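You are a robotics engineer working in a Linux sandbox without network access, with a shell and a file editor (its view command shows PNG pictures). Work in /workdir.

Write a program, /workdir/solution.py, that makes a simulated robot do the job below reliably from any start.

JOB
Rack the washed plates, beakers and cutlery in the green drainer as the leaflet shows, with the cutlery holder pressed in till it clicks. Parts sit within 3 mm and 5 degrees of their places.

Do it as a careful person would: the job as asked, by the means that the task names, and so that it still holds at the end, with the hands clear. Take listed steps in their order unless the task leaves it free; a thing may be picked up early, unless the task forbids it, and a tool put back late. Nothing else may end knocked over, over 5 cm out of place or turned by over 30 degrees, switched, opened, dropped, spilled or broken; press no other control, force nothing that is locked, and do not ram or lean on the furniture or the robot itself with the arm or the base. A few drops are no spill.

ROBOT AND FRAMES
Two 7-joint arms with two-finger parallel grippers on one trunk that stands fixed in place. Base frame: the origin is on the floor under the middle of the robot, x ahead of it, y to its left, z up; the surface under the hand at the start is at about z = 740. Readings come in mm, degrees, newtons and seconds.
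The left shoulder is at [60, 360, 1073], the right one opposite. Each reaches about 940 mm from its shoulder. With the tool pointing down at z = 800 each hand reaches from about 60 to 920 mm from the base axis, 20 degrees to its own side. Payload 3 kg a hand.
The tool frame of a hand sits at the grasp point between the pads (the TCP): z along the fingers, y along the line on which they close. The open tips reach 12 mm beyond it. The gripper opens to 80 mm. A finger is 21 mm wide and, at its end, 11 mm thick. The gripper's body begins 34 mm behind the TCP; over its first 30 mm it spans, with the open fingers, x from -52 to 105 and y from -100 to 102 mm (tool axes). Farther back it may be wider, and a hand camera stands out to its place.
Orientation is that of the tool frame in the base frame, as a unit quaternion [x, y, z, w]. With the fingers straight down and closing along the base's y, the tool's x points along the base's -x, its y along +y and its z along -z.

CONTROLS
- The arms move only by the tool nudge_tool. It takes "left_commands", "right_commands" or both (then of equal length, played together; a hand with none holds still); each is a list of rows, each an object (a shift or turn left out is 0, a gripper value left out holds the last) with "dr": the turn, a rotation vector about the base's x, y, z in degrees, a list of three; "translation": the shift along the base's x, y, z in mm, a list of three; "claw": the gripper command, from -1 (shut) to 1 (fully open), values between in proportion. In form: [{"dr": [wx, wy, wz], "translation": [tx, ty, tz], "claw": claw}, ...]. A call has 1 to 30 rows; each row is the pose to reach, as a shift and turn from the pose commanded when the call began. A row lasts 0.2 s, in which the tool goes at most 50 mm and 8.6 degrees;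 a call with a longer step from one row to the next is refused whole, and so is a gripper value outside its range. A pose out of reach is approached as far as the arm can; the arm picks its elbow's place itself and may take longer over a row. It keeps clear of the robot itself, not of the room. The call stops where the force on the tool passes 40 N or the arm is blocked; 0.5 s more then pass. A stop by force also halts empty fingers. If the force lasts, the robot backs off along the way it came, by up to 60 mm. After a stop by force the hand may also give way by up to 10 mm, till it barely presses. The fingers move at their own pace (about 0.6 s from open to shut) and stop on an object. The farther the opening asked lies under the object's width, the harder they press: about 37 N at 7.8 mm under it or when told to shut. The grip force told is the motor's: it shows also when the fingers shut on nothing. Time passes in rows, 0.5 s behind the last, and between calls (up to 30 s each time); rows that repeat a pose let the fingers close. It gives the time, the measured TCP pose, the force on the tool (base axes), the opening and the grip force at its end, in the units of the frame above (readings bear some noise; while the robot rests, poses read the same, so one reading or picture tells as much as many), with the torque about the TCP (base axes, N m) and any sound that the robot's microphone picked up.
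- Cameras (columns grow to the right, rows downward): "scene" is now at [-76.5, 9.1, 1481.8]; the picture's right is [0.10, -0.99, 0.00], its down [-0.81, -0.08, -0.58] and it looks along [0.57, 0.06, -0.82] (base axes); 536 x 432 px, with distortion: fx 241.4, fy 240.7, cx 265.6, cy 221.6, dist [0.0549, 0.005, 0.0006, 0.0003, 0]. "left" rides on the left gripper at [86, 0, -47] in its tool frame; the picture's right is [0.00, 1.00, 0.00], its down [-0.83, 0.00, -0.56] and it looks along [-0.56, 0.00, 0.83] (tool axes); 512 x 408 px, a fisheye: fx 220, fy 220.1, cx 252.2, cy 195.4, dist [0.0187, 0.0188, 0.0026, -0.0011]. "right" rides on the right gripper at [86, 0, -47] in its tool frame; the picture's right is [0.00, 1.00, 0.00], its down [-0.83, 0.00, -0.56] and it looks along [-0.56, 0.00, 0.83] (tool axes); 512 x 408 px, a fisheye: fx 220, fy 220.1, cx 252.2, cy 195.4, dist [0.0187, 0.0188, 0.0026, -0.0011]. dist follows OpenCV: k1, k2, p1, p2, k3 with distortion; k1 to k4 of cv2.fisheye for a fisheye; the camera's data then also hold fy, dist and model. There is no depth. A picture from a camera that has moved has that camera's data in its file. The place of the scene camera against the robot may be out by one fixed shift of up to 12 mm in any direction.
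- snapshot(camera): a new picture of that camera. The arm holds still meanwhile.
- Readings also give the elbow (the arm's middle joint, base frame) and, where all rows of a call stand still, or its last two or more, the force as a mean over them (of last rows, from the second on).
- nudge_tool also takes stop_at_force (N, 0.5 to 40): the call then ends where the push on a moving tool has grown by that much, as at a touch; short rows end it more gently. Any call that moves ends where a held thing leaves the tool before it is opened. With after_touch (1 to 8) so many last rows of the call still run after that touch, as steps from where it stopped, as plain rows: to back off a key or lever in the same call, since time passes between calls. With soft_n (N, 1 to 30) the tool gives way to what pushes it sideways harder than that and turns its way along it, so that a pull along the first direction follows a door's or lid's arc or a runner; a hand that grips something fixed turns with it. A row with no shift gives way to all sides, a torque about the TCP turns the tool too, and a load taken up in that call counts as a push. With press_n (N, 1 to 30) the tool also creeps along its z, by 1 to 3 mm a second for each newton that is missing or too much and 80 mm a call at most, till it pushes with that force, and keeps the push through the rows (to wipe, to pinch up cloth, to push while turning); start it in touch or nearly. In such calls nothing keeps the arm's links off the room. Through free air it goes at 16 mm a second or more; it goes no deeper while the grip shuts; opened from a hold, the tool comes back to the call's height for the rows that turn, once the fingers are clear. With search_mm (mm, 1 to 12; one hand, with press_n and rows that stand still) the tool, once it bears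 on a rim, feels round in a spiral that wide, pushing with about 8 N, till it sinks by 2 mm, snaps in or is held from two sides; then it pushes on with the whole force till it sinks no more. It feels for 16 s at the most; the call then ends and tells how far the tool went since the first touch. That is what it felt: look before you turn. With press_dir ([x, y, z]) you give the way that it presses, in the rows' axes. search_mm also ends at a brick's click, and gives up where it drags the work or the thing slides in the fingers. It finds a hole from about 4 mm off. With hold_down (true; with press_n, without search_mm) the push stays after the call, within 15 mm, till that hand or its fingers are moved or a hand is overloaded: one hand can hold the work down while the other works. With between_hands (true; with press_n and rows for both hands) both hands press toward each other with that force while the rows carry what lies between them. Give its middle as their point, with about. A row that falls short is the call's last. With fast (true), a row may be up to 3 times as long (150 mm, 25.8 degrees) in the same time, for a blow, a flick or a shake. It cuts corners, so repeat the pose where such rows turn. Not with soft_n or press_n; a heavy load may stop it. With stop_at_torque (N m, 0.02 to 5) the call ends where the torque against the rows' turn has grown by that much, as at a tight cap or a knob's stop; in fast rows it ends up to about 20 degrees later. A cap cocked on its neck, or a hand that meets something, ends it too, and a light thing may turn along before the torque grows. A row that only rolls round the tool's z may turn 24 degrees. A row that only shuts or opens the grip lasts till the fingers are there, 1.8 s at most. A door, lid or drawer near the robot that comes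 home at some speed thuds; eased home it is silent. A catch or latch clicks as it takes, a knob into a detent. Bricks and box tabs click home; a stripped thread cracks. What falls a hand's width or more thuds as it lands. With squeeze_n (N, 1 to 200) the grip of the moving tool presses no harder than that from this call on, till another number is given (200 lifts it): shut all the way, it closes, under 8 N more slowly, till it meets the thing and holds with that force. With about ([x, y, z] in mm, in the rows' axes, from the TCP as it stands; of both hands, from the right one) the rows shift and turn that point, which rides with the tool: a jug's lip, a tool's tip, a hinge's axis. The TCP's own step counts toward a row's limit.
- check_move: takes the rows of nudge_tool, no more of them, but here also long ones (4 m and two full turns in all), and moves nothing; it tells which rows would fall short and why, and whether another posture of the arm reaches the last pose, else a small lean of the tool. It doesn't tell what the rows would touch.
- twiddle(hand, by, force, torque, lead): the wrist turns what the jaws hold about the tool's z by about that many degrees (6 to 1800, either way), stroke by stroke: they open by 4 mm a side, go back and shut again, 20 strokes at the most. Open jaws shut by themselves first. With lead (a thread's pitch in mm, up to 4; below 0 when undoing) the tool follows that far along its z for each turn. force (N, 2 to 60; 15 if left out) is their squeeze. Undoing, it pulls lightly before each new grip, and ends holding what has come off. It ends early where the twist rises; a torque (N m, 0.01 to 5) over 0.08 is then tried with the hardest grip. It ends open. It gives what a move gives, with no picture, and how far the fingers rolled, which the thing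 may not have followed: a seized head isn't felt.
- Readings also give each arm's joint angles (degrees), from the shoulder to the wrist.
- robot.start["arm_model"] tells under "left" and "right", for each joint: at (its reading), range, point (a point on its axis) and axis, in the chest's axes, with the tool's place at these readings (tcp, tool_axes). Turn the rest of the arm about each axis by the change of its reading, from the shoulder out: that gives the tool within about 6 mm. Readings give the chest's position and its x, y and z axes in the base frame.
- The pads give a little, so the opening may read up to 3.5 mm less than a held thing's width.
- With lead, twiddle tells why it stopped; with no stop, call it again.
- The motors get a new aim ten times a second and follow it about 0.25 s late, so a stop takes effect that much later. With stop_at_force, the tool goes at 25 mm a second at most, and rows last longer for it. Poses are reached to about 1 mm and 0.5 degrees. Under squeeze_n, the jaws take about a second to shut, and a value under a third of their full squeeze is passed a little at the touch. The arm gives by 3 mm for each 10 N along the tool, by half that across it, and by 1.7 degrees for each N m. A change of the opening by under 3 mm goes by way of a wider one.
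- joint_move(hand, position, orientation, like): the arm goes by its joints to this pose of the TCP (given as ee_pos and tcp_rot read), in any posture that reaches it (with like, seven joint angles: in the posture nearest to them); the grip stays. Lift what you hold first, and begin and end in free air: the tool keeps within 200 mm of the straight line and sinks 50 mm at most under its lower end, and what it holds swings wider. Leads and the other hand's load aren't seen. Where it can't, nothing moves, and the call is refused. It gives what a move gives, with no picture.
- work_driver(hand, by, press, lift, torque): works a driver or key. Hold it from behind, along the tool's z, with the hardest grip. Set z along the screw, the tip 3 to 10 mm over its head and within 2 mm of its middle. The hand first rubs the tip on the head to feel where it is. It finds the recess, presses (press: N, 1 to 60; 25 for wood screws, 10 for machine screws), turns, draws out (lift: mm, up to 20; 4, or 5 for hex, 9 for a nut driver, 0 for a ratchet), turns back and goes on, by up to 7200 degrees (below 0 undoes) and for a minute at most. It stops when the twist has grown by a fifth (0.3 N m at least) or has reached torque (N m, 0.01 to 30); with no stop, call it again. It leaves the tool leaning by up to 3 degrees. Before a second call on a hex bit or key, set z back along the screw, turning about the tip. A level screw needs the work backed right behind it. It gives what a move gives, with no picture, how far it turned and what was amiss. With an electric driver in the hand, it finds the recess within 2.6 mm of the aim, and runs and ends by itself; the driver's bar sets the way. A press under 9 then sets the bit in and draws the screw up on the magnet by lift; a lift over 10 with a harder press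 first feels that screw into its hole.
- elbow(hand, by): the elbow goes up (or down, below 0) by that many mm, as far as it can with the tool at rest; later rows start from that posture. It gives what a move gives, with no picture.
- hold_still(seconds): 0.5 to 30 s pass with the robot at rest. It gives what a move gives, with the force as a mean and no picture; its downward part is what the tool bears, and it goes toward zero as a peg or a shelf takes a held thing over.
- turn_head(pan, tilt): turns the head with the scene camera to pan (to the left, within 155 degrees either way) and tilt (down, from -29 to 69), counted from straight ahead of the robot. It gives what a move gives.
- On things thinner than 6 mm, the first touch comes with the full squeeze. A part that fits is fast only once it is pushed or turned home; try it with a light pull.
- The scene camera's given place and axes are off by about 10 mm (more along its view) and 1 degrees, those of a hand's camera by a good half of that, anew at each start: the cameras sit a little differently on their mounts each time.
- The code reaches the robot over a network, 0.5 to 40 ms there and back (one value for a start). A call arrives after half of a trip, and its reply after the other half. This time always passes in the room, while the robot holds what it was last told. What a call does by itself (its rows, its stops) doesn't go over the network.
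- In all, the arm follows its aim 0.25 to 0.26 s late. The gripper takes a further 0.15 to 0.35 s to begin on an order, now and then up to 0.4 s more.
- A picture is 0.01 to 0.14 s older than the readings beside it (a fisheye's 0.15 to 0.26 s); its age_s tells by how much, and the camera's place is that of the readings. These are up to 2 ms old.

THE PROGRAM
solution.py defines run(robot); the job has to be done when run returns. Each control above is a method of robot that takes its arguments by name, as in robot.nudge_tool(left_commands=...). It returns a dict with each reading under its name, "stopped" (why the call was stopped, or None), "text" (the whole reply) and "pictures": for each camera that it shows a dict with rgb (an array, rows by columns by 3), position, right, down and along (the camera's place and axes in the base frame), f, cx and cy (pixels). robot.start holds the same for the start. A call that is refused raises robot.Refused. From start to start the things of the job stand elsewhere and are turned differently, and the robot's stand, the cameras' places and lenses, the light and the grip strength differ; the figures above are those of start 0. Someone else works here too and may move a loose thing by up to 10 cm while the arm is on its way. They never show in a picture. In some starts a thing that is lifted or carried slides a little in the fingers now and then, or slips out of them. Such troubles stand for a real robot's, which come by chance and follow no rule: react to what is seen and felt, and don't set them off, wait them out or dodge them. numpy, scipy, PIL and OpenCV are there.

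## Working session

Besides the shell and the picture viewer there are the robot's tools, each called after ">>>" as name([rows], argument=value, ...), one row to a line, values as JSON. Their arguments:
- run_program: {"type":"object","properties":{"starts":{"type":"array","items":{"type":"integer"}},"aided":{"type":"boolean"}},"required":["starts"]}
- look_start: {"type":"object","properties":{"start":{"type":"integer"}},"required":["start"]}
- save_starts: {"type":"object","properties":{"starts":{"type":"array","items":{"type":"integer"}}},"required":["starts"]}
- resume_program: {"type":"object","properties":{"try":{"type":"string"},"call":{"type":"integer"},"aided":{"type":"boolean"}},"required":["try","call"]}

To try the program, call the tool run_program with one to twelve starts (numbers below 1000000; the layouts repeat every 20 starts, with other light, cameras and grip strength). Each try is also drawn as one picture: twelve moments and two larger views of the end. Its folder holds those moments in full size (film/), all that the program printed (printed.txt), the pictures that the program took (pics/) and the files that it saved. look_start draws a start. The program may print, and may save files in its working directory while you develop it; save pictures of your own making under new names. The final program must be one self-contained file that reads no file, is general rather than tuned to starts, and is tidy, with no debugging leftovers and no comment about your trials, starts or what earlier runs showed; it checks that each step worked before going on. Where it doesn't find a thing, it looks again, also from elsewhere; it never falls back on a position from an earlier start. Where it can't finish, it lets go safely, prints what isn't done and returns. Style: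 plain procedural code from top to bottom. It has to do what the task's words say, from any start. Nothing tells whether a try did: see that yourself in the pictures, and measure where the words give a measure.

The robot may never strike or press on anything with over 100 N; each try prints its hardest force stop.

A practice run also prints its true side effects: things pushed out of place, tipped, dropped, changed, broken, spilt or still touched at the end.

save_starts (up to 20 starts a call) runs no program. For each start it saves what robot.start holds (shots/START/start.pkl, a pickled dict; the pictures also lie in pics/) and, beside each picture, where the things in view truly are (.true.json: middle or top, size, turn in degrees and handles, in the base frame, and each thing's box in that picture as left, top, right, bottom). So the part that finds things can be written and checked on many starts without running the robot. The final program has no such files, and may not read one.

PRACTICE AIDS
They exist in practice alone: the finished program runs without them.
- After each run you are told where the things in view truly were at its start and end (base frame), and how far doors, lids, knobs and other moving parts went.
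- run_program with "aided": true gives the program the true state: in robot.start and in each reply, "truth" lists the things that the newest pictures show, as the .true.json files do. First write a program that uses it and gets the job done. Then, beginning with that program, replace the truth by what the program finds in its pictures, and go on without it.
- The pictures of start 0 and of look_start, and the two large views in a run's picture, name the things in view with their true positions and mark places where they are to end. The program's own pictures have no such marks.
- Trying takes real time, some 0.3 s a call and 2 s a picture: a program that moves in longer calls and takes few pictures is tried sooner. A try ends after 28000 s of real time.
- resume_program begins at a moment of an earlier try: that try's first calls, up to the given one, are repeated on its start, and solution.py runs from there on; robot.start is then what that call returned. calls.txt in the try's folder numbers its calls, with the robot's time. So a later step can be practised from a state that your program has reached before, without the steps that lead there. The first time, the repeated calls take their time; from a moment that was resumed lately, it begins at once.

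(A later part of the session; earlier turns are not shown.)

```bash
cd /workdir; cat src/c_motion.py src/d_camera.py
```

```text
# ---------------------------------------------------------------- motion

SIDE = {"left": 1, "right": -1}
OTHER = {"left": "right", "right": "left"}


def call(control, **arguments):
    """Runs a control of the robot and keeps its readings."""
    robot = STATE["robot"]
    try:
        reply = getattr(robot, control)(**arguments)
    except robot.Refused as refusal:
        raise RuntimeError(f"{control} was refused: {refusal}")
    STATE["readings"].update(reply)
    return reply


def reading(hand, name):
    return np.array(STATE["readings"][f"{hand}_{name}"], float)


def tool_pose(hand):
    T = shift(reading(hand, "ee_pos"))
    T[:3, :3] = Rotation.from_quat(reading(hand, "tcp_rot")).as_matrix()
    return T


def shoulder(hand):
    return np.array(STATE["readings"]["chest position"]) + [60, 360 * SIDE[hand], 0]


def posture(hand, T):
    """With the elbow up: the wrist's place from the shoulder, its bend and the hand's roll."""
    z = T[:3, 2]
    flange = T[:3, 3] - 207 * z - shoulder(hand)
    forearm, ahead = flange * [1, 1, 0], unit(np.cross(z, np.cross(Z, flange)))
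    for _ in range(6):
        outward = unit(forearm - z * (forearm @ z))
        outward -= 2 * min(outward @ ahead, 0) * ahead
        wrist = flange - 88 * outward
        span = np.linalg.norm(wrist)
        sag = np.arccos(np.clip((span ** 2 + 393 ** 2 - 327 ** 2) / (2 * span * 393), -1, 1))
        slope = np.arcsin(wrist[2] / span) - sag - np.radians(12.1)
        forearm = np.cos(slope) * unit(wrist * [1, 1, 0]) + np.sin(slope) * Z
    roll = np.degrees(np.arctan2(np.cross(outward, T[:3, 0]) @ z, -outward @ T[:3, 0]))
    return wrist, angle(forearm, z), near_to(roll, -45 * SIDE[hand])


def comfort(hand, T):
    """How far a tool pose is from the arm's limits, roughly in mm; below zero out of reach."""
    wrist, bend, roll = posture(hand, T)
    span = np.linalg.norm(wrist)
    return min(712 - span, span - 215, wrist[0] - 60, 3 * (140 - bend),
               3 * (156 - abs(roll + 45 * SIDE[hand])))


def to_key(hand, T):
    """A pose as radius and bearing round the shoulder, height, lean and unwound yaw."""
    offset = T[:3, 3] - shoulder(hand)
    lean = unit(np.cross(-Z, T[:3, 2])) * angle(-Z, T[:3, 2])
    wrist, _, roll = posture(hand, T)
    yaw = near_to(bearing((turn(-lean) @ T @ DOWN)[:3, 0]), roll + bearing(wrist))
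    return np.r_[np.hypot(*offset[:2]), bearing(offset), T[2, 3], lean[:2], yaw]


def from_key(hand, key):
    place = apply(turn(Z, key[1]), [key[0], 0, key[2]]) + shoulder(hand) * [1, 1, 0]
    return shift(place) @ turn([key[3], key[4], 0]) @ turn(Z, key[5]) @ DOWN


def swing(hand, start, goal, count=12):
    """Poses from start to goal along an arc round the shoulder."""
    keys = np.linspace(to_key(hand, start), to_key(hand, goal), count)
    return [from_key(hand, key) for key in keys]


def keep_out(hand, T):
    """The pose, pushed outward if it would bring the wrist too close to the shoulder."""
    for _ in range(3):
        wrist = posture(hand, T)[0]
        lack = np.sqrt(max(222 ** 2 - wrist[2] ** 2, 150 ** 2)) - np.hypot(*wrist[:2])
        T = shift(max(lack, 0) * unit(wrist * [1, 1, 0])) @ T
    return T


def send(hand, rows, **options):
    """One call of nudge_tool. Gives the reason why it ended early, if it did."""
    reply = call("nudge_tool", **{hand + "_commands": rows}, **options)
    return reply["stopped"] or "out of reach" * ("out of reach" in reply["text"])


def follow(hand, way, step=40, opening=None, rest=1, **options):
    """Moves through the poses, easing in and out. Tells whether a touch ended the move."""
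    way = [tool_pose(hand)] + list(way)
    legs = np.array([difference(a, b) for a, b in zip(way, way[1:])])
    rows_for = np.maximum(np.linalg.norm(legs[:, :3], axis=1) / step,
                          np.linalg.norm(legs[:, 3:], axis=1) / min(7, step / 3)) + 1e-6
    marks = np.r_[0, np.cumsum(rows_for)]
    count = int(np.ceil(marks[-1])) + (marks[-1] > 1)
    pace = np.minimum(np.minimum(np.arange(count) + 1, count - np.arange(count)), 2)
    progress = np.interp(np.cumsum(pace) / pace.sum() * marks[-1], marks, np.arange(len(way)))
    leg = np.minimum(progress.astype(int), len(legs) - 1)
    poses = [moved(way[i], legs[i] * (p - i)) for i, p in zip(leg, progress)] + [way[-1]] * rest
    claw = {} if opening is None else {"claw": opening / 40 - 1}
    while poses:
        steps = [difference(tool_pose(hand), T).tolist() for T in poses[:30]]
        why = send(hand, [{"translation": s[:3], "dr": s[3:], **claw} for s in steps], **options)
        gaps = [np.linalg.norm(difference(tool_pose(hand), T)) for T in poses[:30]]
        if "as much as was asked" in why:
            return True
        if "left the tool" in why:
            set_opening(hand, 0)
            check_grip(hand)
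        elif why and why != "out of reach":
            raise RuntimeError(why)
        poses = poses[np.argmin(gaps) + 1 if why else 30:]
    if np.linalg.norm(difference(tool_pose(hand), way[-1])) > 10:
        raise RuntimeError(f"the {hand} hand fell short of its pose")
    return False


def settle(hand, goal):
    """Takes out what a move has left over."""
    for _ in range(4):
        error = difference(tool_pose(hand), goal)
        if np.linalg.norm(error[:3]) < 0.8 and np.linalg.norm(error[3:]) < 0.4:
            return
        follow(hand, [goal])


def set_opening(hand, opening, **options):
    """Moves the fingers alone, and gives the opening that they reach."""
    for _ in range(3):
        if not send(hand, [{"claw": min(opening / 40 - 1, 1.0)}], **options):
            break
    return float(reading(hand, "grip_width"))


def check_grip(hand):
    if reading(hand, "grip_width") < 0.8:
        STATE["held"][hand] = None
        raise RuntimeError("it slipped out of the fingers")


def headroom(hand, poses):
    """For each pose, the gap down to what stands or may stand under the hand and its load."""
    body = box_points(hand_boxes(80))
    load = STATE["held"][hand]
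    if load:
        body = np.vstack([body, apply(load["pose"], SHAPES[PARTS[load["name"]][0]])])
    heights = np.full((200, 240), STATE["drainer"][2, 3] + 85, np.float32)

    def cells(points):
        return tuple(np.clip(points[:, :2] / 10 + [50, 120], 0, [199, 239]).astype(int).T)

    points = obstacles()
    np.maximum.at(heights, cells(points), points[:, 2])
    heights = cv2.dilate(heights, cv2.getStructuringElement(cv2.MORPH_ELLIPSE, (7, 7)))
    swept = [apply(T, body) for T in poses]
    return np.array([(p[:, 2] - heights[cells(p)]).min() for p in swept])


def travel(hand, goal, opening=None):
    """Goes up, across over everything that stands in the way, and down to the goal."""
    if np.linalg.norm(difference(goal, rest_pose(hand))) > 1:
        park(OTHER[hand])
    start = tool_pose(hand)
    across = [keep_out(hand, T) for T in swing(hand, start, goal, 25)]
    needed = np.array([T[2, 3] for T in across]) + np.maximum(25 - headroom(hand, across), 0)
    heights = np.minimum(np.maximum.accumulate(needed), np.maximum.accumulate(needed[::-1])[::-1])
    across = [shift(0, 0, z - T[2, 3]) @ T for z, T in zip(heights, across)]
    way = swing(hand, start, across[0], 5)[1:] + across + swing(hand, across[-1], goal, 5)[:-1]
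    follow(hand, [keep_out(hand, T) for T in way] + [goal], opening=opening, rest=2)
    raise_elbow(hand)


def raise_elbow(hand):
    """Brings back the upright posture that the choice of poses counts on."""
    if abs(reading(hand, "joint angles")[2]) > 40:
        call("elbow", hand=hand, by=300)


def rest_pose(hand):
    return from_key(hand, [400, 40 * SIDE[hand], 1080, 0, 0, 0])


def park(hand):
    """Takes the hand up to its own side, out of the other arm's way."""
    if np.linalg.norm(difference(tool_pose(hand), rest_pose(hand))) > 20:
        travel(hand, rest_pose(hand))


def is_free(hand, tool, opening, points, margin):
    """Whether the hand can take that pose, clear of the points and the ground."""
    boxes = hand_boxes(opening)
    return (comfort(hand, tool) > 0 and height_over_ground(tool, boxes[:6]) > 0.5
            and height_over_ground(tool, boxes[6:]) > min(margin, 5)
            and clearance(tool, boxes, points) > margin)


# ---------------------------------------------------------------- cameras

# Hue (lowest, highest) and least saturation, with the board taken as grey.
COLOURS = {"orange": (5, 36, 0.4), "yellow": (38, 62, 0.4), "lime": (54, 95, 0.3),
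           "green": (125, 163, 0.4), "teal": (165, 187, 0.33), "blue": (190, 222, 0.42),
           "purple": (252, 300, 0.3), "pink": (315, 368, 0.1)}


def snap(camera):
    """A new picture, with the tool's pose and the opening for a hand's camera."""
    view = dict(call("snapshot", camera=camera)["pictures"][camera], camera=camera)
    if camera in SIDE:
        view.update(tool=tool_pose(camera), opening=float(reading(camera, "grip_width")))
    return view


def camera_pose(view):
    if view["camera"] in SIDE:
        return view["tool"] @ STATE["mounts"][view["camera"]]
    return frame(view["position"], np.array(view["along"]), view["right"])


def lens(view, slope):
    """How much the lens stretches at that angle (fisheye) or tangent off its axis."""
    k, s = view["dist"], slope ** 2
    if view["model"] == "fisheye":
        return 1 + s * (k[0] + s * (k[1] + s * (k[2] + s * k[3])))
    return 1 + s * (k[0] + s * k[1])


def project(view, points, camera=None):
    q = apply(inv(camera_pose(view) if camera is None else camera), points)
    off = np.hypot(q[..., 0], q[..., 1]) + 1e-9
    slope = np.arctan2(off, q[..., 2])
    if view["model"] != "fisheye":
        slope = np.tan(np.minimum(slope, 1.5))
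    scale = slope * lens(view, slope) / off
    return q[..., :2] * scale[..., None] * [view["f"], view["fy"]] + [view["cx"], view["cy"]]


def rays(view, pixels):
    q = (np.asarray(pixels, float) - [view["cx"], view["cy"]]) / [view["f"], view["fy"]]
    slope = off = np.linalg.norm(q, axis=-1, keepdims=True) + 1e-9
    for _ in range(8):
        slope = off / lens(view, slope)
    if view["model"] != "fisheye":
        slope = np.arctan(slope)
    local = np.concatenate([q / off * np.sin(slope), np.cos(slope)], axis=-1)
    return local @ camera_pose(view)[:3, :3].T


def on_level(view, pixels, height):
    """Where the rays through the pixels meet a level plane."""
    eye, d = camera_pose(view)[:3, 3], rays(view, pixels)
    return eye + d * (height - eye[2]) / np.minimum(d[..., 2:], -1e-3)


def sample(image, pixels):
    if image.ndim == 3:
        return np.stack([sample(image[..., i], pixels) for i in range(3)], axis=-1)
    return map_coordinates(image, [pixels[..., 1], pixels[..., 0]], order=1, output=float)


def cover(view, shapes):
    """The pixels that the convex shapes cover."""
    mask = np.zeros(view["rgb"].shape[:2], np.uint8)
    for points in shapes:
        pixels = np.clip(project(view, points), -2000, 2000).astype(np.int32)
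        cv2.fillConvexPoly(mask, cv2.convexHull(pixels), 1)
    return cv2.dilate(mask, np.ones((5, 5), np.uint8)) > 0


def in_sight(view, pixels):
    """Which pixels show the scene, and not the lens's rim or the camera's own hand."""
    free = np.all((pixels > 3) & (pixels < np.array(view["rgb"].shape[1::-1]) - 4), axis=-1)
    if view["camera"] in SIDE:
        free &= np.linalg.norm(pixels - [view["cx"], view["cy"]], axis=-1) < 240
        eye, d = camera_pose(view)[:3, 3], rays(view, pixels)
        for box, half in hand_boxes(view["opening"])[:7]:
            into = inv(view["tool"] @ box)
            walls = np.array([-1, 1])[:, None, None] * np.add(half, 2.5) - apply(into, eye)
            hits = walls / (d @ into[:3, :3].T + 1e-12)
            free &= hits.min(0).max(-1) > hits.max(0).min(-1)
    return free


def colour_mask(view, colour):
    if "hsv" not in view:
        balanced = view["rgb"] * STATE["gains"].get(view["camera"], np.ones(3)) / 255
        smooth = cv2.GaussianBlur(balanced.astype(np.float32), (0, 0), 0.7)
        view["hsv"] = cv2.cvtColor(smooth, cv2.COLOR_RGB2HSV)
    hue, saturation, value = view["hsv"].transpose(2, 0, 1)
    low, high, least = COLOURS[colour]
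    mask = ((hue - low) % 360 < high - low) & (saturation > least) & (value > 0.035)
    return cv2.morphologyEx(mask.astype(np.uint8), cv2.MORPH_OPEN, np.ones((3, 3), np.uint8)) > 0


def balance_white(view):
    """Sets the camera's colour gains so that the board round the drainer is grey."""
    board = sheet([-165, -400, 0], [165, -400, 0], [-165, 500, 0])
    board = board[np.any(np.abs(board[:, :2]) > [145, 200], axis=1)]
    pixels = project(view, apply(STATE["drainer"], board))
    pixels = pixels[in_sight(view, pixels)].astype(int)
    colours = view["rgb"][pixels[:, 1], pixels[:, 0]].astype(float)
    colours = colours[(colours.max(1) < 245) & (colours.min(1) > 0.7 * colours.max(1))]
    if len(colours) > 20:
        grey = np.median(colours / colours.mean(1, keepdims=True), axis=0)
        STATE["gains"][view["camera"]] = grey.mean() / grey
        view.pop("hsv", None)


def top_view(view, image, middle, size, scale):
    """The image laid out on the level plane through middle; rows run along x, columns along y."""
    steps = (np.arange(int(size / scale)) + 0.5) * scale - size / 2
    points = middle + steps[:, None, None] * X + steps[None, :, None] * Y
    return sample(image, project(view, points)), points


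def viewpoint(hand, target, heading, dip, distance):
    """The tool pose whose camera looks at the target, toward a heading and dip below level."""
    T = turn(Z, heading) @ turn(Y, dip - 55.8) @ DOWN
    return shift(target - apply(T @ STATE["mounts"][hand], distance * Z)) @ T


def look(hand, target, heading, dip=65, distance=230):
    """A picture of the target from the nearest viewpoint that is free and in reach."""
    points = obstacles()
    changes = sorted(((a, b, c) for a in range(-180, 180, 20) for b in (0, -15, 15, -30)
                      for c in (0, 50, 100)), key=lambda v: abs(v[0]) + 2 * abs(v[1]) + v[2])
    for a, b, c in changes:
        T = viewpoint(hand, target, heading + a, dip + b, distance + c)
        if comfort(hand, T) > 15 and is_free(hand, T, 80, points, 25):
            travel(hand, T)
            return snap(hand)
    raise RuntimeError(f"the {hand} camera cannot be brought to the place")


def find_edges(view, image, pixels, across, reach, strength):
    """Searches from each pixel along its normal for the strongest edge within reach.

    strength turns the image's profiles into scores. Gives the pixels found and their scores,
    which are zero where there is no edge in sight.
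    """
    offsets = np.arange(-reach - 3, reach + 3.1, 0.25)
    probes = pixels[:, None] + across[:, None] * offsets[:, None]
    along = across[:, None, ::-1] * [1, -1]
    scores = strength(sum(sample(image, probes + k * along) for k in (-1, 0, 1)) / 3)[:, 12:-12]
    best = np.clip(scores.argmax(1), 1, scores.shape[1] - 2)
    a, b, c = (scores[np.arange(len(pixels)), best + k] for k in (-1, 0, 1))
    peak = offsets[best + 12] + np.clip((a - c) / (a - 2 * b + c - 1e-9), -1, 1) / 8
    found = pixels + across * peak[:, None]
    return found, b * (b >= np.maximum(a, c)) * in_sight(view, found)


def project_edges(view, points, tangents):
    """The pixels of points on model edges, and the edges' normals in the picture."""
    pixels = project(view, points)
    return pixels, unit(project(view, points + tangents) - pixels)[..., ::-1] * [-1, 1]


def step_down(profiles):
    return -4 * gaussian_filter1d(profiles, 3, axis=1, order=1)


def ridge(profiles):
    return -16 * gaussian_filter1d(profiles, 6, axis=1, order=2)



def colour_step(profiles):
    """The change from the colour at each profile's start toward that at its end."""
    way = unit(profiles[:, -12:-4].mean(1) - profiles[:, 4:12].mean(1))
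    return -step_down((profiles * way[:, None]).sum(2))


def best_matches(image, grid, points, weights, yaws, doubled=False):
    """For each yaw, the score and pose at which a pattern of weighted points fits a top view best.

    With doubled, image and weights are complex and stand for edges, by twice their angle.
    """
    scale, spectrum, found = grid[1, 0, 0] - grid[0, 0, 0], fft2(image), []
    for yaw in yaws:
        pattern = np.zeros(image.shape, complex)
        cells = np.round(apply(turn(Z, yaw), points)[:, :2] / scale).astype(int)
        np.add.at(pattern, tuple(cells.T), weights * np.exp(2j * np.radians(yaw) * doubled))
        scores = ifft2(spectrum * fft2(pattern).conj()).real
        best = np.unravel_index(scores.argmax(), scores.shape)
        found.append((scores[best], shift(grid[best]) @ turn(Z, yaw)))
    return sorted(found, key=lambda match: -match[0])
```

```bash
cd /workdir; cat src/e_drainer.py src/f_parts.py src/g_cutlery.py src/h_find.py
```

```text
# ---------------------------------------------------------------- drainer and leaflet

def spot_drainer(view, middle):
    """The drainer's rough pose from the green patch of its size, or None."""
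    height = STATE["drainer"][2, 3]
    green, points = top_view(view, colour_mask(view, "green"), np.r_[middle, height + 36], 1000, 4)
    green = cv2.morphologyEx(np.uint8(green > 0.5), cv2.MORPH_CLOSE, np.ones((4, 4), np.uint8))
    green = cv2.morphologyEx(green, cv2.MORPH_OPEN, np.ones((9, 9), np.uint8))
    for contour in cv2.findContours(green, cv2.RETR_EXTERNAL, cv2.CHAIN_APPROX_NONE)[0]:
        outline = points[contour[:, 0, 1], contour[:, 0, 0], :2].astype(np.float32)
        centre, sides, yaw = cv2.minAreaRect(outline)
        if abs(min(sides) - 245) < 45 and abs(max(sides) - 335) < 45:
            yaw = (yaw + 90 * (sides[0] > sides[1]) + 90) % 180 - 90
            return shift(centre, height) @ turn(Z, yaw)
    return None


def drainer_edges(view, reach):
    """Pairs points on the drainer's rim and ridges with the pixels that show them.

    Gives points in the drainer's frame, pixels, normals in the picture and which are on the rim.
    With a wide reach only the outline of the filled green patch is used.
    """
    D, rgb = STATE["drainer"], view["rgb"].astype(float)
    eye = apply(inv(D), camera_pose(view)[:3, 3])
    corners = np.array([(1, -1, 1), (1, 1, 1), (-1, 1, 1), (-1, -1, 1)]) * [118.3, 163.3, 36.3]
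    sides = list(zip(corners, np.roll(corners, -1, axis=0)))
    rim = np.vstack([np.linspace(a, b, 26)[1:-1] for a, b in sides])
    along = np.repeat([unit(b - a) for a, b in sides], 24, axis=0)
    facing = (unit(rim - eye) * np.cross(along, Z)).sum(1) > 0.15
    rim, along = rim[facing], along[facing]
    rim = rim + 0.9 * unit(np.cross(rim - eye, along))
    if reach > 5:
        green = cv2.morphologyEx(np.uint8(colour_mask(view, "green")), cv2.MORPH_CLOSE,
                                 np.ones((7, 7), np.uint8))
        patches = cv2.findContours(green, cv2.RETR_EXTERNAL, cv2.CHAIN_APPROX_NONE)[0]
        filled = cv2.drawContours(0 * green, sorted(patches, key=cv2.contourArea)[-1:], -1, 100, -1)
        searches = [(rim, along, filled, step_down, 5)]
    else:
        ridges = [(y, 87.3) for y in DIVIDERS] + [(SOCKET_ROW + y, 29) for y in (-19.6, 18.8)]
        tops = np.vstack([line([-50, y, z], [50, y, z], 10) for y, z in ridges])
        tops = tops[np.abs(unit(tops - eye)[:, 1]) < 0.6]
        searches = [(rim, along, rgb[..., 1] - rgb[..., 0], step_down, 5),
                    (tops, X + 0 * tops, rgb[..., 1], ridge, 2)]
    found = []
    for points, tangents, image, strength, least in searches:
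        pixels, normals = project_edges(view, apply(D, points), tangents @ D[:3, :3].T)
        pixels, scores = find_edges(view, image, pixels, normals, reach, strength)
        keep = scores > least
        found.append((points[keep], pixels[keep], normals[keep],
                      np.full(keep.sum(), strength is step_down)))
    return [np.concatenate(column) for column in zip(*found)]


def calibrate(views):
    """Fits the drainer's pose and the hand cameras' mounts to the drainer's edges.

    Tells whether most of the edges in every view then lie where they should.
    """
    start, x = STATE["drainer"], np.zeros(18)
    spread = np.r_[30, 30, 0.5, 10, np.tile([10, 10, 10, 1, 1, 1, 0.3], 2)]

    def adopt(x):
        own = dict(zip(SIDE, x[4:].reshape(2, 7)))
        STATE["mounts"] = {hand: moved(CAMERA_MOUNT, v[:6]) for hand, v in own.items()}
        STATE["drainer"] = moved(start, np.r_[x[:3], 0, 0, x[3]])
        return [((project(view, apply(STATE["drainer"], points)) - pixels) * normals).sum(1)
                + on_rim * own[view["camera"]][6]
                for view, (points, pixels, normals, on_rim) in zip(views, pairs)]

    for reach, scale in ((40, 4), (20, 2), (8, 1), (3, 0.5), (3, 0.4), (3, 0.4)):
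        pairs = [drainer_edges(view, reach) for view in views]
        x = least_squares(lambda x: np.concatenate(adopt(x) + [scale * x / spread]), x,
                          loss="cauchy", f_scale=scale, x_scale=spread, max_nfev=15).x
        errors = adopt(x)
    return all((np.abs(e) < 0.7).sum() > max(30, 0.6 * len(e)) for e in errors)


def spot_leaflet(views):
    """The leaflet's pose, from where its white foot meets the bluish table, and a score to 1."""
    D, table = STATE["drainer"], 0
    for view in views:
        red, _, blue = (view["rgb"] * STATE["gains"].get(view["camera"], 1)).transpose(2, 0, 1)
        tint = np.clip((blue - red) / (blue + red + 20) / 0.07, 0, 1)
        seen, grid = top_view(view, tint, apply(D, [250, 50, -BOARD_THICKNESS]), 900, 2.5)
        table = np.maximum(table, seen)
    table *= np.abs(apply(inv(D), grid)[..., 0] - 270) < 110
    strips = [(-2, -208, 208, 1), (9, -208, 208, -1), (9, -240, -214, 0.3), (9, 214, 240, 0.3)]
    points = [line([x, a, 0], [x, b, 0], 2.5) for x, a, b, _ in strips]
    weights = np.concatenate([np.full(len(p), s[3] / len(p)) for p, s in zip(points, strips)])
    score, T = best_matches(table, grid, np.vstack(points), weights, np.arange(-15, 15.1, 1))[0]
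    return T, score / 1.6


def find_drainer():
    """Finds the drainer, and calibrates both hand cameras on it."""
    for hand in SIDE:
        park(hand)
    scene = snap("scene")
    rough = spot_drainer(scene, [500, 0])
    places = [[480, y, 780] for y in (0, -200, 200)]
    if rough is not None:
        places.insert(0, rough[:3, 3] + 30 * Z)
    for place in places:
        first = look("right", np.array(place), 0, 85, 290)
        D = spot_drainer(first, place[:2])
        if D is None:
            continue
        STATE["drainer"], views = D, [first]
        STATE["things"]["drainer"] = ("drainer", D)
        for hand in ("right", "left"):
            for heading, dip in ((60, 80), (0, 62), (-100, 62)):
                views.append(look(hand, D[:3, 3] + 25 * Z, heading * SIDE[hand], dip, 270))
        if calibrate(views):
            STATE["things"]["drainer"] = ("drainer", STATE["drainer"])
            for view in (scene, views[0], views[4]):
                balance_white(view)
            return scene, views
        STATE["mounts"] = {hand: CAMERA_MOUNT for hand in SIDE}
    raise RuntimeError("the drainer was not found")


def find_leaflet(views):
    """Notes the leaflet as a thing to keep clear of."""
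    T, score = spot_leaflet(views)
    for y in (0, 200):
        if score < 0.5:
            views = views + [look("left", apply(STATE["drainer"], [230, y, 0]), 0, 55, 380)]
            T, score = spot_leaflet(views)
    STATE["things"]["leaflet"] = ("leaflet", T)

# ---------------------------------------------------------------- seeing coloured parts

def twins(name):
    """The poses of the other known parts that look like this one."""
    return [T for other, (_, T) in STATE["things"].items()
            if other != name and PARTS.get(other, ())[:2] == PARTS[name][:2]]


def patches(view, name):
    """The contours of the patches that have the part's colour, its known twin left out."""
    kind, colour, _ = PARTS[name]
    mask = cv2.morphologyEx(np.uint8(colour_mask(view, colour)), cv2.MORPH_CLOSE,
                            np.ones((3, 3), np.uint8))
    mask[cover(view, [apply(T, piece) for T in twins(name) for piece in HULLS[kind]])] = 0
    contours = cv2.findContours(mask, cv2.RETR_EXTERNAL, cv2.CHAIN_APPROX_NONE)[0]
    return [contour[:, 0] for contour in contours if len(contour) > 16]


def sightings(view, name):
    """Places on the table where a patch of the part's colour is big enough; biggest first."""
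    found = []
    for contour in patches(view, name):
        flat = on_level(view, contour, STATE["drainer"][2, 3] + 25)
        moments = cv2.moments(flat[:, :2].astype(np.float32))
        if 1000 < moments["m00"] < 50000:
            place = np.r_[moments["m10"], moments["m01"], 0] / moments["m00"] + flat[0, 2] * Z
            local = apply(inv(STATE["drainer"]), place)
            if -300 < local[0] < 450 and -680 < local[1] < 750:
                found.append((moments["m00"], place))
    return [place for _, place in sorted(found, key=lambda item: -item[0])]


def outline(view, name, middle, slack):
    """The eye, and rays and outward normals along the edge of the part's colour near a place."""
    eye = camera_pose(view)[:3, 3]
    radius = np.linalg.norm(SHAPES[PARTS[name][0]], axis=1).max() + slack
    points, normals = [np.zeros((0, 2))], [np.zeros((0, 2))]
    close = [c for c in patches(view, name)
             if np.linalg.norm(np.cross(rays(view, c), middle - eye), axis=1).min() < radius]
    for contour in close:
        if cv2.contourArea(contour) > 0.12 * max(map(cv2.contourArea, close)):
            along = gaussian_filter1d(contour.astype(float), 2.5, axis=0, order=1, mode="wrap")
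            points.append(contour)
            normals.append(unit(along)[:, ::-1] * [-1, 1])
    points, normals = np.vstack(points), np.vstack(normals)
    keep = np.flatnonzero(np.linalg.norm(np.cross(rays(view, points), middle - eye), axis=1) < radius)
    keep = keep[::len(keep) // 200 + 1]
    pixels, scores = find_edges(view, view["rgb"], points[keep] + 0.5 * normals[keep],
                                normals[keep], 2, colour_step)
    for other, (kind, T) in STATE["things"].items():
        if other != name and other in PARTS and kind not in CUTLERY and len(pixels):
            scores *= np.abs(silhouette_gaps(kind, T, eye, rays(view, pixels))[0] - 1) > 3
    pixels, normals = pixels[scores > 2], normals[keep][scores > 2]
    d = rays(view, pixels)
    edge = np.cross(d, rays(view, pixels + normals[:, ::-1] * [1, -1]))
    outward = unit(edge * np.sign((edge * (rays(view, pixels + normals) - d)).sum(1))[:, None])
    return eye, d, outward


def silhouette_gaps(kind, T, eye, d):
    """How far each ray passes outside the part, with the normal and the point it passes."""
    sight = frame(eye, T[:3, 3] - eye, [0.36, 0.48, 0.8])
    seen = d @ sight[:3, :3]
    seen = seen[:, :2] / np.maximum(seen[:, 2:], 0.05)
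    options = []
    for piece in HULLS[kind]:
        points = apply(inv(sight) @ T, piece)
        flat = points[:, :2] / np.maximum(points[:, 2:], 5)
        ends = cv2.convexHull(flat.astype(np.float32), returnPoints=False)[:, 0]
        ends = np.column_stack([ends, np.roll(ends, -1)])
        start, run = flat[ends[:, 0]], flat[ends[:, 1]] - flat[ends[:, 0]]
        out = unit(run)[:, ::-1] * [1, -1]
        k = (seen @ out.T - (start * out).sum(1)).argmax(1)
        share = np.clip(((seen - start[k]) * run[k]).sum(1) / ((run[k] ** 2).sum(1) + 1e-12), 0, 1)
        contact = points[ends[k, 0]] + (points[ends[k, 1]] - points[ends[k, 0]]) * share[:, None]
        normal = unit(np.column_stack([out[k], -(start[k] * out[k]).sum(1)])) @ sight[:3, :3].T
        gap = (normal * d).sum(1) * np.linalg.norm(contact, axis=1)
        options.append(np.column_stack([gap, normal, apply(sight, contact)]))
    options = np.array(options)
    best = options[options[..., 0].argmin(0), np.arange(len(d))]
    return best[:, 0], best[:, 1:4], best[:, 4:]


def improve(T, gaps, normals, points, weights, stiffness, anchor):
    """The pose after the small move that best closes gaps along the normals at points of it.

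    A spring of that stiffness draws it toward the anchor.
    """
    J = np.column_stack([normals, np.cross(points - T[:3, 3], normals) * np.pi / 180])
    return moved(T, np.linalg.solve(J.T @ (J * weights[:, None]) + stiffness * np.eye(6),
                                    J.T @ (gaps * weights) + stiffness * difference(T, anchor)))


def sinkage(kind, T):
    """How far the part's lowest point lies under the board or table, and that point."""
    points = apply(T, SHAPES[kind])
    depths = ground(points) - points[:, 2]
    return depths.max(), points[depths.argmax()]


def fit_shape(kind, T, outlines, resting, scales=(12, 8, 5, 3, 2, 1, 1, 0.7, 0.7)):
    """Moves the part till its silhouettes lie on the outlines.

    Gives its pose and the share that fits of the outline that fits worst.
    """
    if min(len(d) for _, d, _ in outlines) < 15:
        return T, 0
    start, outward = T, np.vstack([normals for _, _, normals in outlines])
    for scale in scales:
        terms = [silhouette_gaps(kind, T, eye, d) for eye, d, _ in outlines]
        gaps, normals, points = map(np.concatenate, zip(*terms))
        weights = ((normals * outward).sum(1) > 0.6) / (1 + (gaps / scale) ** 2) ** 1.5
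        if resting:
            depth, lowest = sinkage(kind, T)
            gaps, normals, points = np.r_[gaps, depth], np.r_[normals, [Z]], np.r_[points, [lowest]]
            weights = np.r_[weights, 8 / (1 + (depth / (3 * scale)) ** 2)]
        T = improve(T, gaps, normals, points, weights, *((0.05, T) if resting else (0.2, start)))
    return T, min(np.mean(np.exp(-0.5 * (silhouette_gaps(kind, T, eye, d)[0] / 1.2) ** 2))
                  for eye, d, _ in outlines)


def guesses(kind, place):
    """The ways in which a part may rest at a place."""
    tilts = {"plate": {0: 360, 180: 360, 35: 90, 80: 60}, "holder": {0: 30, 90: 30},
             "beaker": {0: 360, 180: 360, 50: 60, 94: 45}}[kind]
    poses = [shift(place) @ turn(Z, yaw) @ turn(X, tilt) for tilt, spacing in tilts.items()
             for yaw in range(0, 180 if (kind, tilt) == ("holder", 0) else 360, spacing)]
    return [shift(0, 0, sinkage(kind, T)[0]) @ T for T in poses]


def unlikeliness(kind, T):
    """A handicap for poses that hover, sink in or stand higher than they need to."""
    height = T[2, 3] - ground(T[:3, 3])
    return np.clip(abs(sinkage(kind, T)[0]) - 3, 0, 20) / 100 + min(height, 30) / 300


def fit_part(name, view, place):
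    """The best pose of a coloured part near a place, and how well the view bears it out."""
    kind, _, own_place = PARTS[name]
    eye, d, outward = outline(view, name, place, 25)
    fits = [fit_shape(kind, T, [(eye, d[::3], outward[::3])], True)
            for T in guesses(kind, place) + [STATE["drainer"] @ own_place]]
    T = min(fits, key=lambda fit: unlikeliness(kind, fit[0]) - fit[1])[0]
    return fit_shape(kind, T, [outline(view, name, T[:3, 3], 8)], True)

# ---------------------------------------------------------------- seeing cutlery

def cutlery_edges(kind):
    """Points along a piece's outline, and its direction there."""
    points = cutlery_outline(*CUTLERY[kind][:3])
    return points, unit(np.roll(points, -1, axis=0) - np.roll(points, 1, axis=0))


def brightness(view):
    return np.log(view["rgb"].mean(2) + 20.0)


def spot_cutlery(view, kind, middle, size, avoid):
    """Level poses at which a piece's outline fits the view's edges, best first, with scores."""
    middle = np.r_[middle[:2], STATE["drainer"][2, 3] + CUTLERY[kind][3]]
    image, grid = top_view(view, brightness(view), middle, size, 1.5)
    along_x, along_y = np.gradient(cv2.GaussianBlur(image, (0, 0), 0.8))
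    edges = (along_x + 1j * along_y) ** 2
    edges /= np.abs(edges) + 0.03 ** 2
    colourful = top_view(view, colour_mask(view, "green") | colour_mask(view, "teal"),
                         middle, size, 1.5)[0]
    edges *= (cv2.dilate(colourful, np.ones((5, 5))) < 0.5) & (image > 0)
    edges *= cv2.erode(np.uint8(image > 0), np.ones((9, 9), np.uint8))
    for points in avoid:
        cells = np.round((points[:, 1::-1] - grid[0, 0, 1::-1]) / 1.5).astype(np.int32)
        edges *= cv2.polylines(np.ones(image.shape), [cells], True, 0, 7)
    flat = turn(X, 90) @ shift(0, 0, -CUTLERY[kind][0] / 2)
    points, tangents = cutlery_edges(kind)
    tangents = tangents @ flat[:3, :3].T
    weights = -(tangents[:, 0] + 1j * tangents[:, 1]) ** 2 / len(points)
    matches = best_matches(edges, grid, apply(flat, points), weights, range(0, 360, 2), True)
    return [(score, T @ flat) for score, T in matches]


def either_step(profiles):
    return np.abs(step_down(profiles))


def fit_cutlery(kind, T, views, reaches=(5, 4, 3, 2, 2, 2)):
    """Moves a piece till its outline lies on edges; gives its pose and the worst view's share."""
    points, tangents = cutlery_edges(kind)
    for reach in reaches:
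        terms, shares = [], []
        for view in views:
            placed, along = apply(T, points), tangents @ T[:3, :3].T
            pixels, across = project_edges(view, placed, along)
            found, scores = find_edges(view, brightness(view), pixels, across, reach, either_step)
            normals = unit(np.cross(rays(view, found), along))
            gaps = (normals * (camera_pose(view)[:3, 3] - placed)).sum(1)
            weights = scores ** 2 / (scores ** 2 + 0.03 ** 2) / (1 + (2.5 * gaps / reach) ** 2)
            terms.append((gaps, normals, placed, weights))
            shares.append(weights.sum() / max(in_sight(view, pixels).sum(), 30))
        T = improve(T, *map(np.concatenate, zip(*terms)), 0.3, T)
    return T, min(shares)

# ---------------------------------------------------------------- finding a part

def middle_of(kind, T):
    return apply(T, CUTLERY[kind][0] / 2 * Z) if kind in CUTLERY else T[:3, 3]


def remember(name, T):
    STATE["things"][name] = (PARTS[name][0], T)
    STATE["last seen"][name] = middle_of(PARTS[name][0], T)


def refit(name, T, views, resting=True):
    """Fits a part to the views, from a pose close by; gives its pose and the worst view's share."""
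    kind = PARTS[name][0]
    if kind in CUTLERY:
        return fit_cutlery(kind, T, views)
    return fit_shape(kind, T, [outline(view, name, T[:3, 3], 20) for view in views], resting)


def recognise(name, view, near):
    """The part's pose if the view shows it close to a place, else None."""
    kind = PARTS[name][0]
    if kind in CUTLERY:
        others = [apply(T, cutlery_edges(k)[0]) for other, (k, T) in STATE["things"].items()
                  if k in CUTLERY and other != name]
        score, T = spot_cutlery(view, kind, near, 432, others)[0]
        return T if score > 0.42 else None
    for place in sorted(sightings(view, name), key=lambda p: np.linalg.norm(p - near))[:2]:
        if np.linalg.norm(place - near) < 220:
            T, share = fit_part(name, view, place)
            if share > 0.5 and abs(sinkage(kind, T)[0] + 40) < 50:
                return T
    return None


def note_neighbours(view, near, without=None):
    """Brings the poses of the loose coloured parts round a place up to date."""
    for name, (kind, colour, _) in PARTS.items():
        if not colour or name == without or name in STATE["racked"]:
            continue
        if name in STATE["things"]:
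            old = STATE["things"][name][1]
            if np.linalg.norm(old[:2, 3] - near[:2]) > 330:
                continue
            T, share = refit(name, old, [view])
            if share > 0.5 and np.linalg.norm(T[:3, 3] - old[:3, 3]) < 8:
                continue
        T = recognise(name, view, near)
        if T is not None:
            remember(name, T)


def nearer_hand(place):
    return "left" if apply(inv(STATE["drainer"]), place)[1] > 10 else "right"


def places_to_look(name):
    """Where the part was seen last, where the head sees it, and then all over the table."""
    if name in STATE["last seen"]:
        yield STATE["last seen"][name]
    if PARTS[name][1]:
        for hand in SIDE:
            park(hand)
        yield from sightings(snap("scene"), name)[:2]
    sweep = [(-60, -290), (0, -60), (110, -290), (0, -470), (210, -430), (220, -130), (0, 130),
             (0, 330), (0, 520), (200, 420)]
    for x, y in sweep[::-1] if PARTS[name][0] == "plate" else sweep:
        yield apply(STATE["drainer"], [x, y, 20])


def find(name):
    """Looks at the part from close by and notes it and its neighbours. Gives the view."""
    kind = PARTS[name][0]
    STATE["things"].pop(name, None)
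    for place in places_to_look(name):
        hand = nearer_hand(place)
        for _ in range(3):
            view = look(hand, place, bearing(place - shoulder(hand)), 85 if kind in CUTLERY else 75)
            T = recognise(name, view, place)
            if T is None:
                break
            remember(name, T)
            if np.linalg.norm(middle_of(kind, T)[:2] - place[:2]) < 90:
                note_neighbours(view, middle_of(kind, T), name)
                return view
            place = middle_of(kind, T)
    raise RuntimeError("it was not found")
```

```bash
cd /workdir; cat src/i_plan.py src/j_skills.py
```

```text
# ---------------------------------------------------------------- choosing a grasp and a place

# A plate that is pinched by its wall hangs in the tool frame like this.
HANGING_PLATE = frame([0, -15, 60.5], np.array([0, -0.934, -0.358]), X)


def grasp(cost, tool, opening, width, release, squeeze=200, hanging=None):
    """A way to hold a part: the tool in the part's frame, and the part in the tool's afterward."""
    return {"cost": cost, "tool": tool, "opening": opening, "width": width, "release": release,
            "squeeze": squeeze, "pivots": hanging is not None,
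            "pose": inv(tool) if hanging is None else hanging}


def plate_grasps(T):
    """A flat plate is pinched across its wall and swings upright; a steep one as it stands."""
    for spin in range(0, 360, 15):
        for flip, cost in ((np.eye(4), 0), (HALF_TURN, 15)):
            if T[2, 2] > 0.6:
                for lean, radius, height, width in ((10, 60.5, 5.3, 27), (0, 59, 3.5, 30)):
                    tool = turn(Z, spin) @ shift(0, radius, height) @ turn(X, -lean) @ DOWN @ flip
                    yield grasp(cost + 25 * (lean == 0), tool, 44, width, 20, 200, flip @ HANGING_PLATE)
            elif T[2, 2] > -0.8:
                yield grasp(cost, turn(Z, spin) @ inv(HANGING_PLATE) @ flip, 17, 5, 17)


def beaker_grasps(T):
    """Over the closed end; or else across the side, the tool at an angle to the axis."""
    for spin in range(0, 360, 15):
        for height in (27, 33):
            yield grasp(2 * (height - 27), turn(Z, spin) @ shift(0, 0, height) @ DOWN, 70, 47, 54)
        for slant in (30, 45, 60, 75, 90, 110, 130, 150):
            for height in (24, 12, 0, -14, -28):
                for side in (1, -1):
                    tool = turn(Z, spin) @ shift(0, 0, height) @ turn(Y, side * slant) @ DOWN
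                    yield grasp(40 + abs(slant - 55) / 3 + abs(height - 14) / 2, tool, 74,
                                52 - height / 7, 68)


def holder_grasps(T):
    """Round the middle cup; a holder on its side is taken with a finger in each end cup."""
    for spin in (0, 180):
        for flip in (np.eye(4), HALF_TURN):
            if T[2, 2] > 0.7:
                yield grasp(0, turn(Z, spin) @ shift(0, 0, 29) @ DOWN @ flip, 56, 31, 42)
            for slant in (41, 45, 50):
                tool = turn(Z, spin + 90) @ shift(0, 0, 37.5 - SCOOP) @ turn(Y, slant) @ DOWN
                yield grasp(slant, tool @ shift(-10.5, 0, -12) @ flip, 76, 64, 76, 12)


def cutlery_grasps(kind, T):
    """At the neck, leaning toward the bowl, to stand it up; or straight down, to shift it."""
    length, bowl = CUTLERY[kind][:2]
    up = np.sign(T[2, 1]) * Y
    for slant, cost in ((28, 0), (24, 8), (32, 10), (20, 16), (0, 40)):
        toward = -np.cos(np.radians(slant)) * up - np.sin(np.radians(slant)) * Z
        for along in (length - bowl - 14, 60)[:1 + (slant == 0)]:
            for side in (Z, -Z)[:1 + (slant == 0)]:
                tool = frame(along * Z, toward, side)
                gap = height_over_ground(T @ tool, hand_boxes(24)[:2])
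                yield grasp(cost + (along == 60) * 5, shift(max(1.5 - gap, 0) * up) @ tool, 24, 7, 24, CUTLERY_SQUEEZE)


def grasps_of(kind, T):
    if kind in CUTLERY:
        return cutlery_grasps(kind, T)
    return {"plate": plate_grasps, "beaker": beaker_grasps, "holder": holder_grasps}[kind](T)


def backed(tool, distance):
    return tool @ shift(0, 0, -distance)


def hover_pose(hand, tool):
    return keep_out(hand, backed(tool, 60))


def can_take(hand, name, T, way, margin):
    tool, points = T @ way["tool"], obstacles(name)
    own = apply(T, SHAPES[PARTS[name][0]])
    return (all(is_free(hand, pose, way["opening"], points, margin)
                for pose in (tool, keep_out(hand, backed(tool, 30)), hover_pose(hand, tool)))
            and clearance(tool, hand_boxes(way["opening"])[6:], own) > 3)


def rack_places(name, hold):
    """The part's place in the drainer, in each turn that the leaflet leaves free, best first."""
    kind, _, place = PARTS[name]
    place = STATE["drainer"] @ place
    if kind in CUTLERY:
        return [shift(0, 0, drop) @ place for drop in range(0, 12, 3)]
    if kind == "holder" and hold["pose"][2, 2] > -0.9:
        return []
    poses = [place @ turn(Z, spin) for spin in range(0, 360, 180 if kind == "holder" else 5)]
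    if kind == "holder":
        return poses
    askew = [abs((T @ inv(hold["pose"]))[1, 0 if kind == "plate" else 1]) for T in poses]
    if kind == "plate":
        return [min((T for T in poses if (T @ inv(hold["pose"]))[2, 2] < 0),
                    key=lambda T: abs((T @ inv(hold["pose"]))[2, 0]))]
    return [poses[i] for i in np.argsort(askew)[:18]]


def free_spots(name, near, radius):
    """Level places on the board or table with nothing within the radius, nearest first."""
    D, points = STATE["drainer"], obstacles(name)[::2, :2]
    spots = apply(D, sheet([-130, -500, 0], [270, -500, 0], [-130, 520, 0], 25))
    spots[:, 2] = ground(spots)
    spots = spots[np.argsort(np.linalg.norm(spots[:, :2] - near[:2], axis=1))]
    return [spot for spot in spots[:260] if np.ptp(ground(spot + ring(radius, 0, 12))) < 1
            and np.linalg.norm(points - spot[:2], axis=1).min() > radius + 12]


def resting(kind, T, spot):
    """The pose T moved so that the part stands on the ground at the spot."""
    T = shift(spot - middle_of(kind, T)) @ T
    return shift(0, 0, sinkage(kind, T)[0]) @ T


def upright_places(name, hold, near):
    """Where a beaker or the holder can be stood up for a better grasp."""
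    kind = PARTS[name][0]
    if kind not in ("beaker", "holder"):
        return
    lowest = apply(inv(hold["pose"]), box_points(hand_boxes(80)))[:, 2].min()
    if lowest > SHAPES[kind][:, 2].min() - BOARD_THICKNESS + 3:
        for spot in free_spots(name, near, 36 if kind == "beaker" else 66)[:40]:
            poses = [resting(kind, turn(Z, yaw), spot) for yaw in range(0, 360, 30)]
            yield from sorted(poses, key=lambda T: -max(
                comfort(hand, T @ inv(hold["pose"])) for hand in SIDE))[:6]


def lying_places(name, hold, near):
    """Where a part can be laid down, turned the way from which it is best taken again."""
    kind = PARTS[name][0]
    if kind in CUTLERY:
        hollow_up = hold["pose"][2, 1] < 0
        T = turn(X, 90) @ turn(Z, 0 if hollow_up else 180)
        for x, y in ((-15, -290), (-43, -290), (15, -290), (45, -290), (75, -290), (105, -290)):
            place = resting(kind, T, apply(STATE["drainer"], [x, y, 0]))
            others = np.vstack([apply(pose, SHAPES[k]) for other, (k, pose) in STATE["things"].items()
                                if other not in (name, "drainer")])
            if clearance(place, [(shift(0, 0, 100), (26, 30, 100))], others) > 6:
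                yield place
    elif kind == "beaker":
        tool = inv(hold["pose"])
        T = inv(frame(np.zeros(3), -tool[:3, 2] * [1, 1, 0], Z))
        for spot in free_spots(name, near, 52)[:40]:
            toward = bearing(shoulder(nearer_hand(spot)) - spot)
            for yaw in (0, 30, -30, 60, -60):
                yield resting(kind, turn(Z, toward + yaw) @ turn(Y, 4) @ T, spot)


def choose_place(hand, name, hold, places, margin):
    """The first of the places to which that hand can bring the part."""
    points = obstacles(name)
    for place in places:
        tool = place @ inv(hold["pose"])
        if (is_free(hand, tool, hold["release"], points, margin)
                and all(is_free(hand, keep_out(hand, pose), hold["release"], points, margin)
                        for pose in (backed(tool, 40), shift(0, 0, 70) @ tool))):
            return place
    return None


def choose_grasp(name):
    """The hand and grasp that bring the part to its place, or else a step nearer to it."""
    kind, T = STATE["things"][name]
    if kind in ("plate", "beaker") and abs(T[2, 2]) < 0.9:
        T = frame(T[:3, 3], T[:3, 2], Z)
        remember(name, T)
    options = []
    for way in grasps_of(kind, T):
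        tool = T @ way["tool"]
        if tool[2, 2] < -0.55 and abs(tool[2, 1]) < 0.5:
            for hand in SIDE:
                ease = comfort(hand, tool)
                if ease > 0:
                    turning = abs(to_key(hand, tool)[5] - to_key(hand, tool_pose(hand))[5])
                    options.append((way["cost"] + max(60 - ease, 0) / 2 + turning / 15
                                    + 60 * abs(tool[2, 1]) * (kind == "beaker")
                                    + 30 * (hand != nearer_hand(T[:3, 3])), hand, way))
    options.sort(key=lambda option: option[0])
    for places in (lambda way: rack_places(name, way),
                   lambda way: upright_places(name, way, T[:3, 3]),
                   lambda way: lying_places(name, way, T[:3, 3])):
        for margin in (8, 2.5):
            for _, hand, way in options[:60]:
                if (can_take(hand, name, T, way, margin)
                        and choose_place(hand, name, way, places(way), 1.5) is not None):
                    return hand, way
    raise RuntimeError("there is no way to take it")


SCOOP = 6
CUTLERY_SQUEEZE = 15

# ---------------------------------------------------------------- taking and placing

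def take(name):
    """Finds the part, grips it and lifts it. Gives the hand."""
    kind = PARTS[name][0]
    first = find(name)
    hand, way = choose_grasp(name)
    T = STATE["things"][name][1]
    travel(hand, hover_pose(hand, T @ way["tool"]), way["opening"])
    seen, share = refit(name, T, [first, snap(hand)])
    if share < 0.35 or np.linalg.norm(middle_of(kind, seen) - middle_of(kind, T)) > 12:
        raise RuntimeError("it is no longer where it was")
    remember(name, seen)
    if kind in CUTLERY:
        seen = frame(seen[:3, 3], seen[:3, 2], T[:3, 0])
        way = min(grasps_of(kind, seen), key=lambda new: np.abs(new["tool"] - way["tool"]).sum())
    tool = seen @ way["tool"]
    if follow(hand, [backed(tool, 30)], stop_at_force=5):
        raise RuntimeError("the hand met something")
    settle(hand, backed(tool, 30))
    follow(hand, [backed(tool, -4 * way["pivots"])], step=6, stop_at_force=3)
    if apply(inv(tool), tool_pose(hand)[:3, 3])[2] < -4:
        raise RuntimeError("the hand met something")
    hold = dict(way, name=name)
    if way["pivots"]:
        follow(hand, [backed(tool_pose(hand), 0.7)])
    else:
        hold["pose"] = inv(tool_pose(hand)) @ seen
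    width = set_opening(hand, 0, squeeze_n=way["squeeze"])
    if abs(width - way["width"]) > 3 + way["width"] / 6:
        raise RuntimeError(f"the fingers closed to {width:.0f} mm")
    del STATE["things"][name]
    STATE["held"][hand] = hold | {"as taken": hold["pose"]}
    tool = tool_pose(hand)
    if way["pivots"]:
        inward = unit((seen[:3, 3] - tool[:3, 3]) * [1, 1, 0])
        swing_up(hand, tool, inward)
    else:
        follow(hand, [shift(0, 0, 15) @ tool, keep_out(hand, shift(0, 0, 70) @ tool)], step=15)
    check_grip(hand)
    return hand


def swing_up(hand, tool, inward):
    """Lifts a plate in an arc over its far edge, so that it turns upright in the fingers."""
    arc = [shift(side * inward + up * Z) @ tool
           for side, up in ((0, 10), (5, 35), (20, 70), (42, 100), (62, 125), (66, 150))]
    follow(hand, arc[:2], step=9)
    if reading(hand, "grip_width") > 27:
        follow(hand, [tool], step=9)
        STATE["held"][hand] = None
        raise RuntimeError("it does not turn in the fingers")
    follow(hand, [keep_out(hand, T) for T in arc[2:]], step=12)


def measure_in_hand(hand):
    """Notes how the part really lies in the fingers."""
    check_grip(hand)
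    hold, tool, view = STATE["held"][hand], tool_pose(hand), snap(hand)
    if PARTS[hold["name"]][0] in CUTLERY:
        return
    T, share = refit(hold["name"], tool @ hold["as taken"], [view], resting=False)
    if share < 0.7:
        T, share = refit(hold["name"], T, [view], resting=False)
    if share < 0.3:
        raise RuntimeError("it cannot be made out in the fingers")
    hold["pose"] = inv(tool) @ T


def destination(hand):
    """Where the held part goes next, and whether that is its place in the drainer."""
    hold = STATE["held"][hand]
    name, near = hold["name"], STATE["last seen"][hold["name"]]
    for racks, places in ((True, rack_places(name, hold)), (False, upright_places(name, hold, near)),
                          (False, lying_places(name, hold, near))):
        place = choose_place(hand, name, hold, places, 1)
        if place is not None:
            return place, racks
    raise RuntimeError("there is no way to put it down")


def press_home(hand):
    """Presses the holder into its socket till it clicks."""
    reply = call("nudge_tool", **{hand + "_commands": [{}] * 5}, press_n=25, search_mm=3)
    if "snap" not in reply["text"] and "click" not in reply["text"]:
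        raise RuntimeError("it did not click")


def let_go(hand):
    """Opens the fingers and draws them away along their own direction."""
    hold, tool = STATE["held"][hand], tool_pose(hand)
    set_opening(hand, hold["release"])
    STATE["held"][hand] = None
    remember(hold["name"], tool @ hold["pose"])
    follow(hand, [backed(tool, 20), hover_pose(hand, tool)], step=15, rest=2)


def put(hand):
    """Brings the held part to its destination and lets go. Tells whether that was the drainer."""
    hold = STATE["held"][hand]
    kind = PARTS[hold["name"]][0]
    for _ in range(3):
        place, racks = destination(hand)
        rise = {"plate": 165, "beaker": 95, "holder": 40}.get(kind, 90) if racks else 40
        above = keep_out(hand, shift(0, 0, rise) @ place @ inv(hold["pose"]))
        travel(hand, above)
        measure_in_hand(hand)
        place, racks = destination(hand)
        tool = place @ inv(hold["pose"])
        if np.linalg.norm(difference(above, shift(0, 0, rise) @ tool)) < 50:
            break
    else:
        raise RuntimeError("it keeps shifting in the fingers")
    entry = {"plate": 78, "beaker": 66, "holder": 20}.get(kind, 76) if racks else 15
    aside = STATE["drainer"][:3, 1] * 4 * (kind == "plate")
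    follow(hand, [keep_out(hand, shift(aside + rise * Z) @ tool), shift(aside + entry * Z) @ tool],
           step=15)
    settle(hand, shift(aside + entry * Z) @ tool)
    way = [shift(aside + 52 * Z) @ tool, shift(38 * Z) @ tool] if kind == "plate" else []
    follow(hand, way + [shift(0, 0, -14) @ tool], step=5, stop_at_force=3)
    check_grip(hand)
    if tool_pose(hand)[2, 3] - tool[2, 3] > 12:
        raise RuntimeError("it does not go down")
    if racks and kind == "holder":
        press_home(hand)
    let_go(hand)
    return racks


def misfit(name, T):
    """How far a part is from its place, in mm and degrees."""
    kind, _, place = PARTS[name]
    place = STATE["drainer"] @ place
    if kind in ("plate", "beaker"):
        return np.linalg.norm(T[:3, 3] - place[:3, 3]), angle(T[:3, 2], place[:3, 2])
    turns = [np.linalg.norm(difference(T @ flip, place)[3:])
             for flip in (np.eye(4), HALF_TURN)[:1 + (kind == "holder")]]
    return np.linalg.norm(T[:3, 3] - place[:3, 3]), min(turns)


def sits_right(hand, name):
    """Looks whether the part is in its place, from other sides too where there is doubt."""
    kind, _, place = PARTS[name]
    place = STATE["drainer"] @ place
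    if kind in CUTLERY:
        look(hand, middle_of(kind, place), 0, 45)
        look(hand, middle_of(kind, place), 90, 45)
        remember(name, place)
        return True
    for heading in (-40, 0, -90) if kind == "plate" else (60, 0, -40):
        eye, d, outward = outline(look(hand, place[:3, 3], heading, 72), name, place[:3, 3], 10)
        T, share = fit_shape(kind, place, [(eye, d, outward)], True, (3, 2, 1, 1, 0.7, 0.7))
        off, askew = misfit(name, T)
        if (share > 0.4 and off < 4 and askew < 6
                and np.mean(silhouette_gaps(kind, T, eye, d)[0] > 2.5) < 0.12):
            remember(name, T)
            return True
    return False


def recover():
    """Draws the hands away from whatever they touch, after a step has gone wrong."""
    for hand in SIDE:
        tool = tool_pose(hand)
        if tool[2, 3] > STATE["drainer"][2, 3] + 260:
            continue
        if STATE["held"][hand]:
            follow(hand, [keep_out(hand, shift(0, 0, 80) @ tool)], step=15)
        else:
            set_opening(hand, max(reading(hand, "grip_width") + 6, 24))
            follow(hand, [backed(tool, 20), hover_pose(hand, tool)], step=15)


def rack(name):
    """Gets one part into its place. Tells whether it sits there."""
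    for _ in range(7):
        try:
            hand = next((hand for hand in SIDE if STATE["held"][hand]), None) or take(name)
            if put(hand) and sits_right(hand, name):
                STATE["racked"].add(name)
                return True
        except RuntimeError as trouble:
            print(f"{name}: {trouble}")
            recover()
    return False


def survey():
    """Finds the drainer, the leaflet and, roughly, the parts."""
    scene, views = find_drainer()
    find_leaflet(views)
    D = STATE["drainer"]
    for name, (kind, colour, _) in PARTS.items():
        if colour:
            seen = [place for place in sightings(scene, name) if all(
                np.linalg.norm(place - other) > 30 for other in STATE["last seen"].values())]
            if seen:
                STATE["last seen"][name] = seen[0]
    for name in ("ladle", "far spoon", "near spoon"):
        T = recognise(name, views[0], apply(D, [-60, -290, 0]))
        if T is not None:
            remember(name, T)


def run(robot):
    STATE.update(robot=robot, readings=dict(robot.start), drainer=shift(450, 0, 750), things={},
                 gains={}, racked=set(), held={hand: None for hand in SIDE},
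                 mounts={hand: CAMERA_MOUNT for hand in SIDE})
    STATE["last seen"] = {}
    survey()
    for name in PARTS:
        if not rack(name):
            break
    for hand in SIDE:
        park(hand)
```

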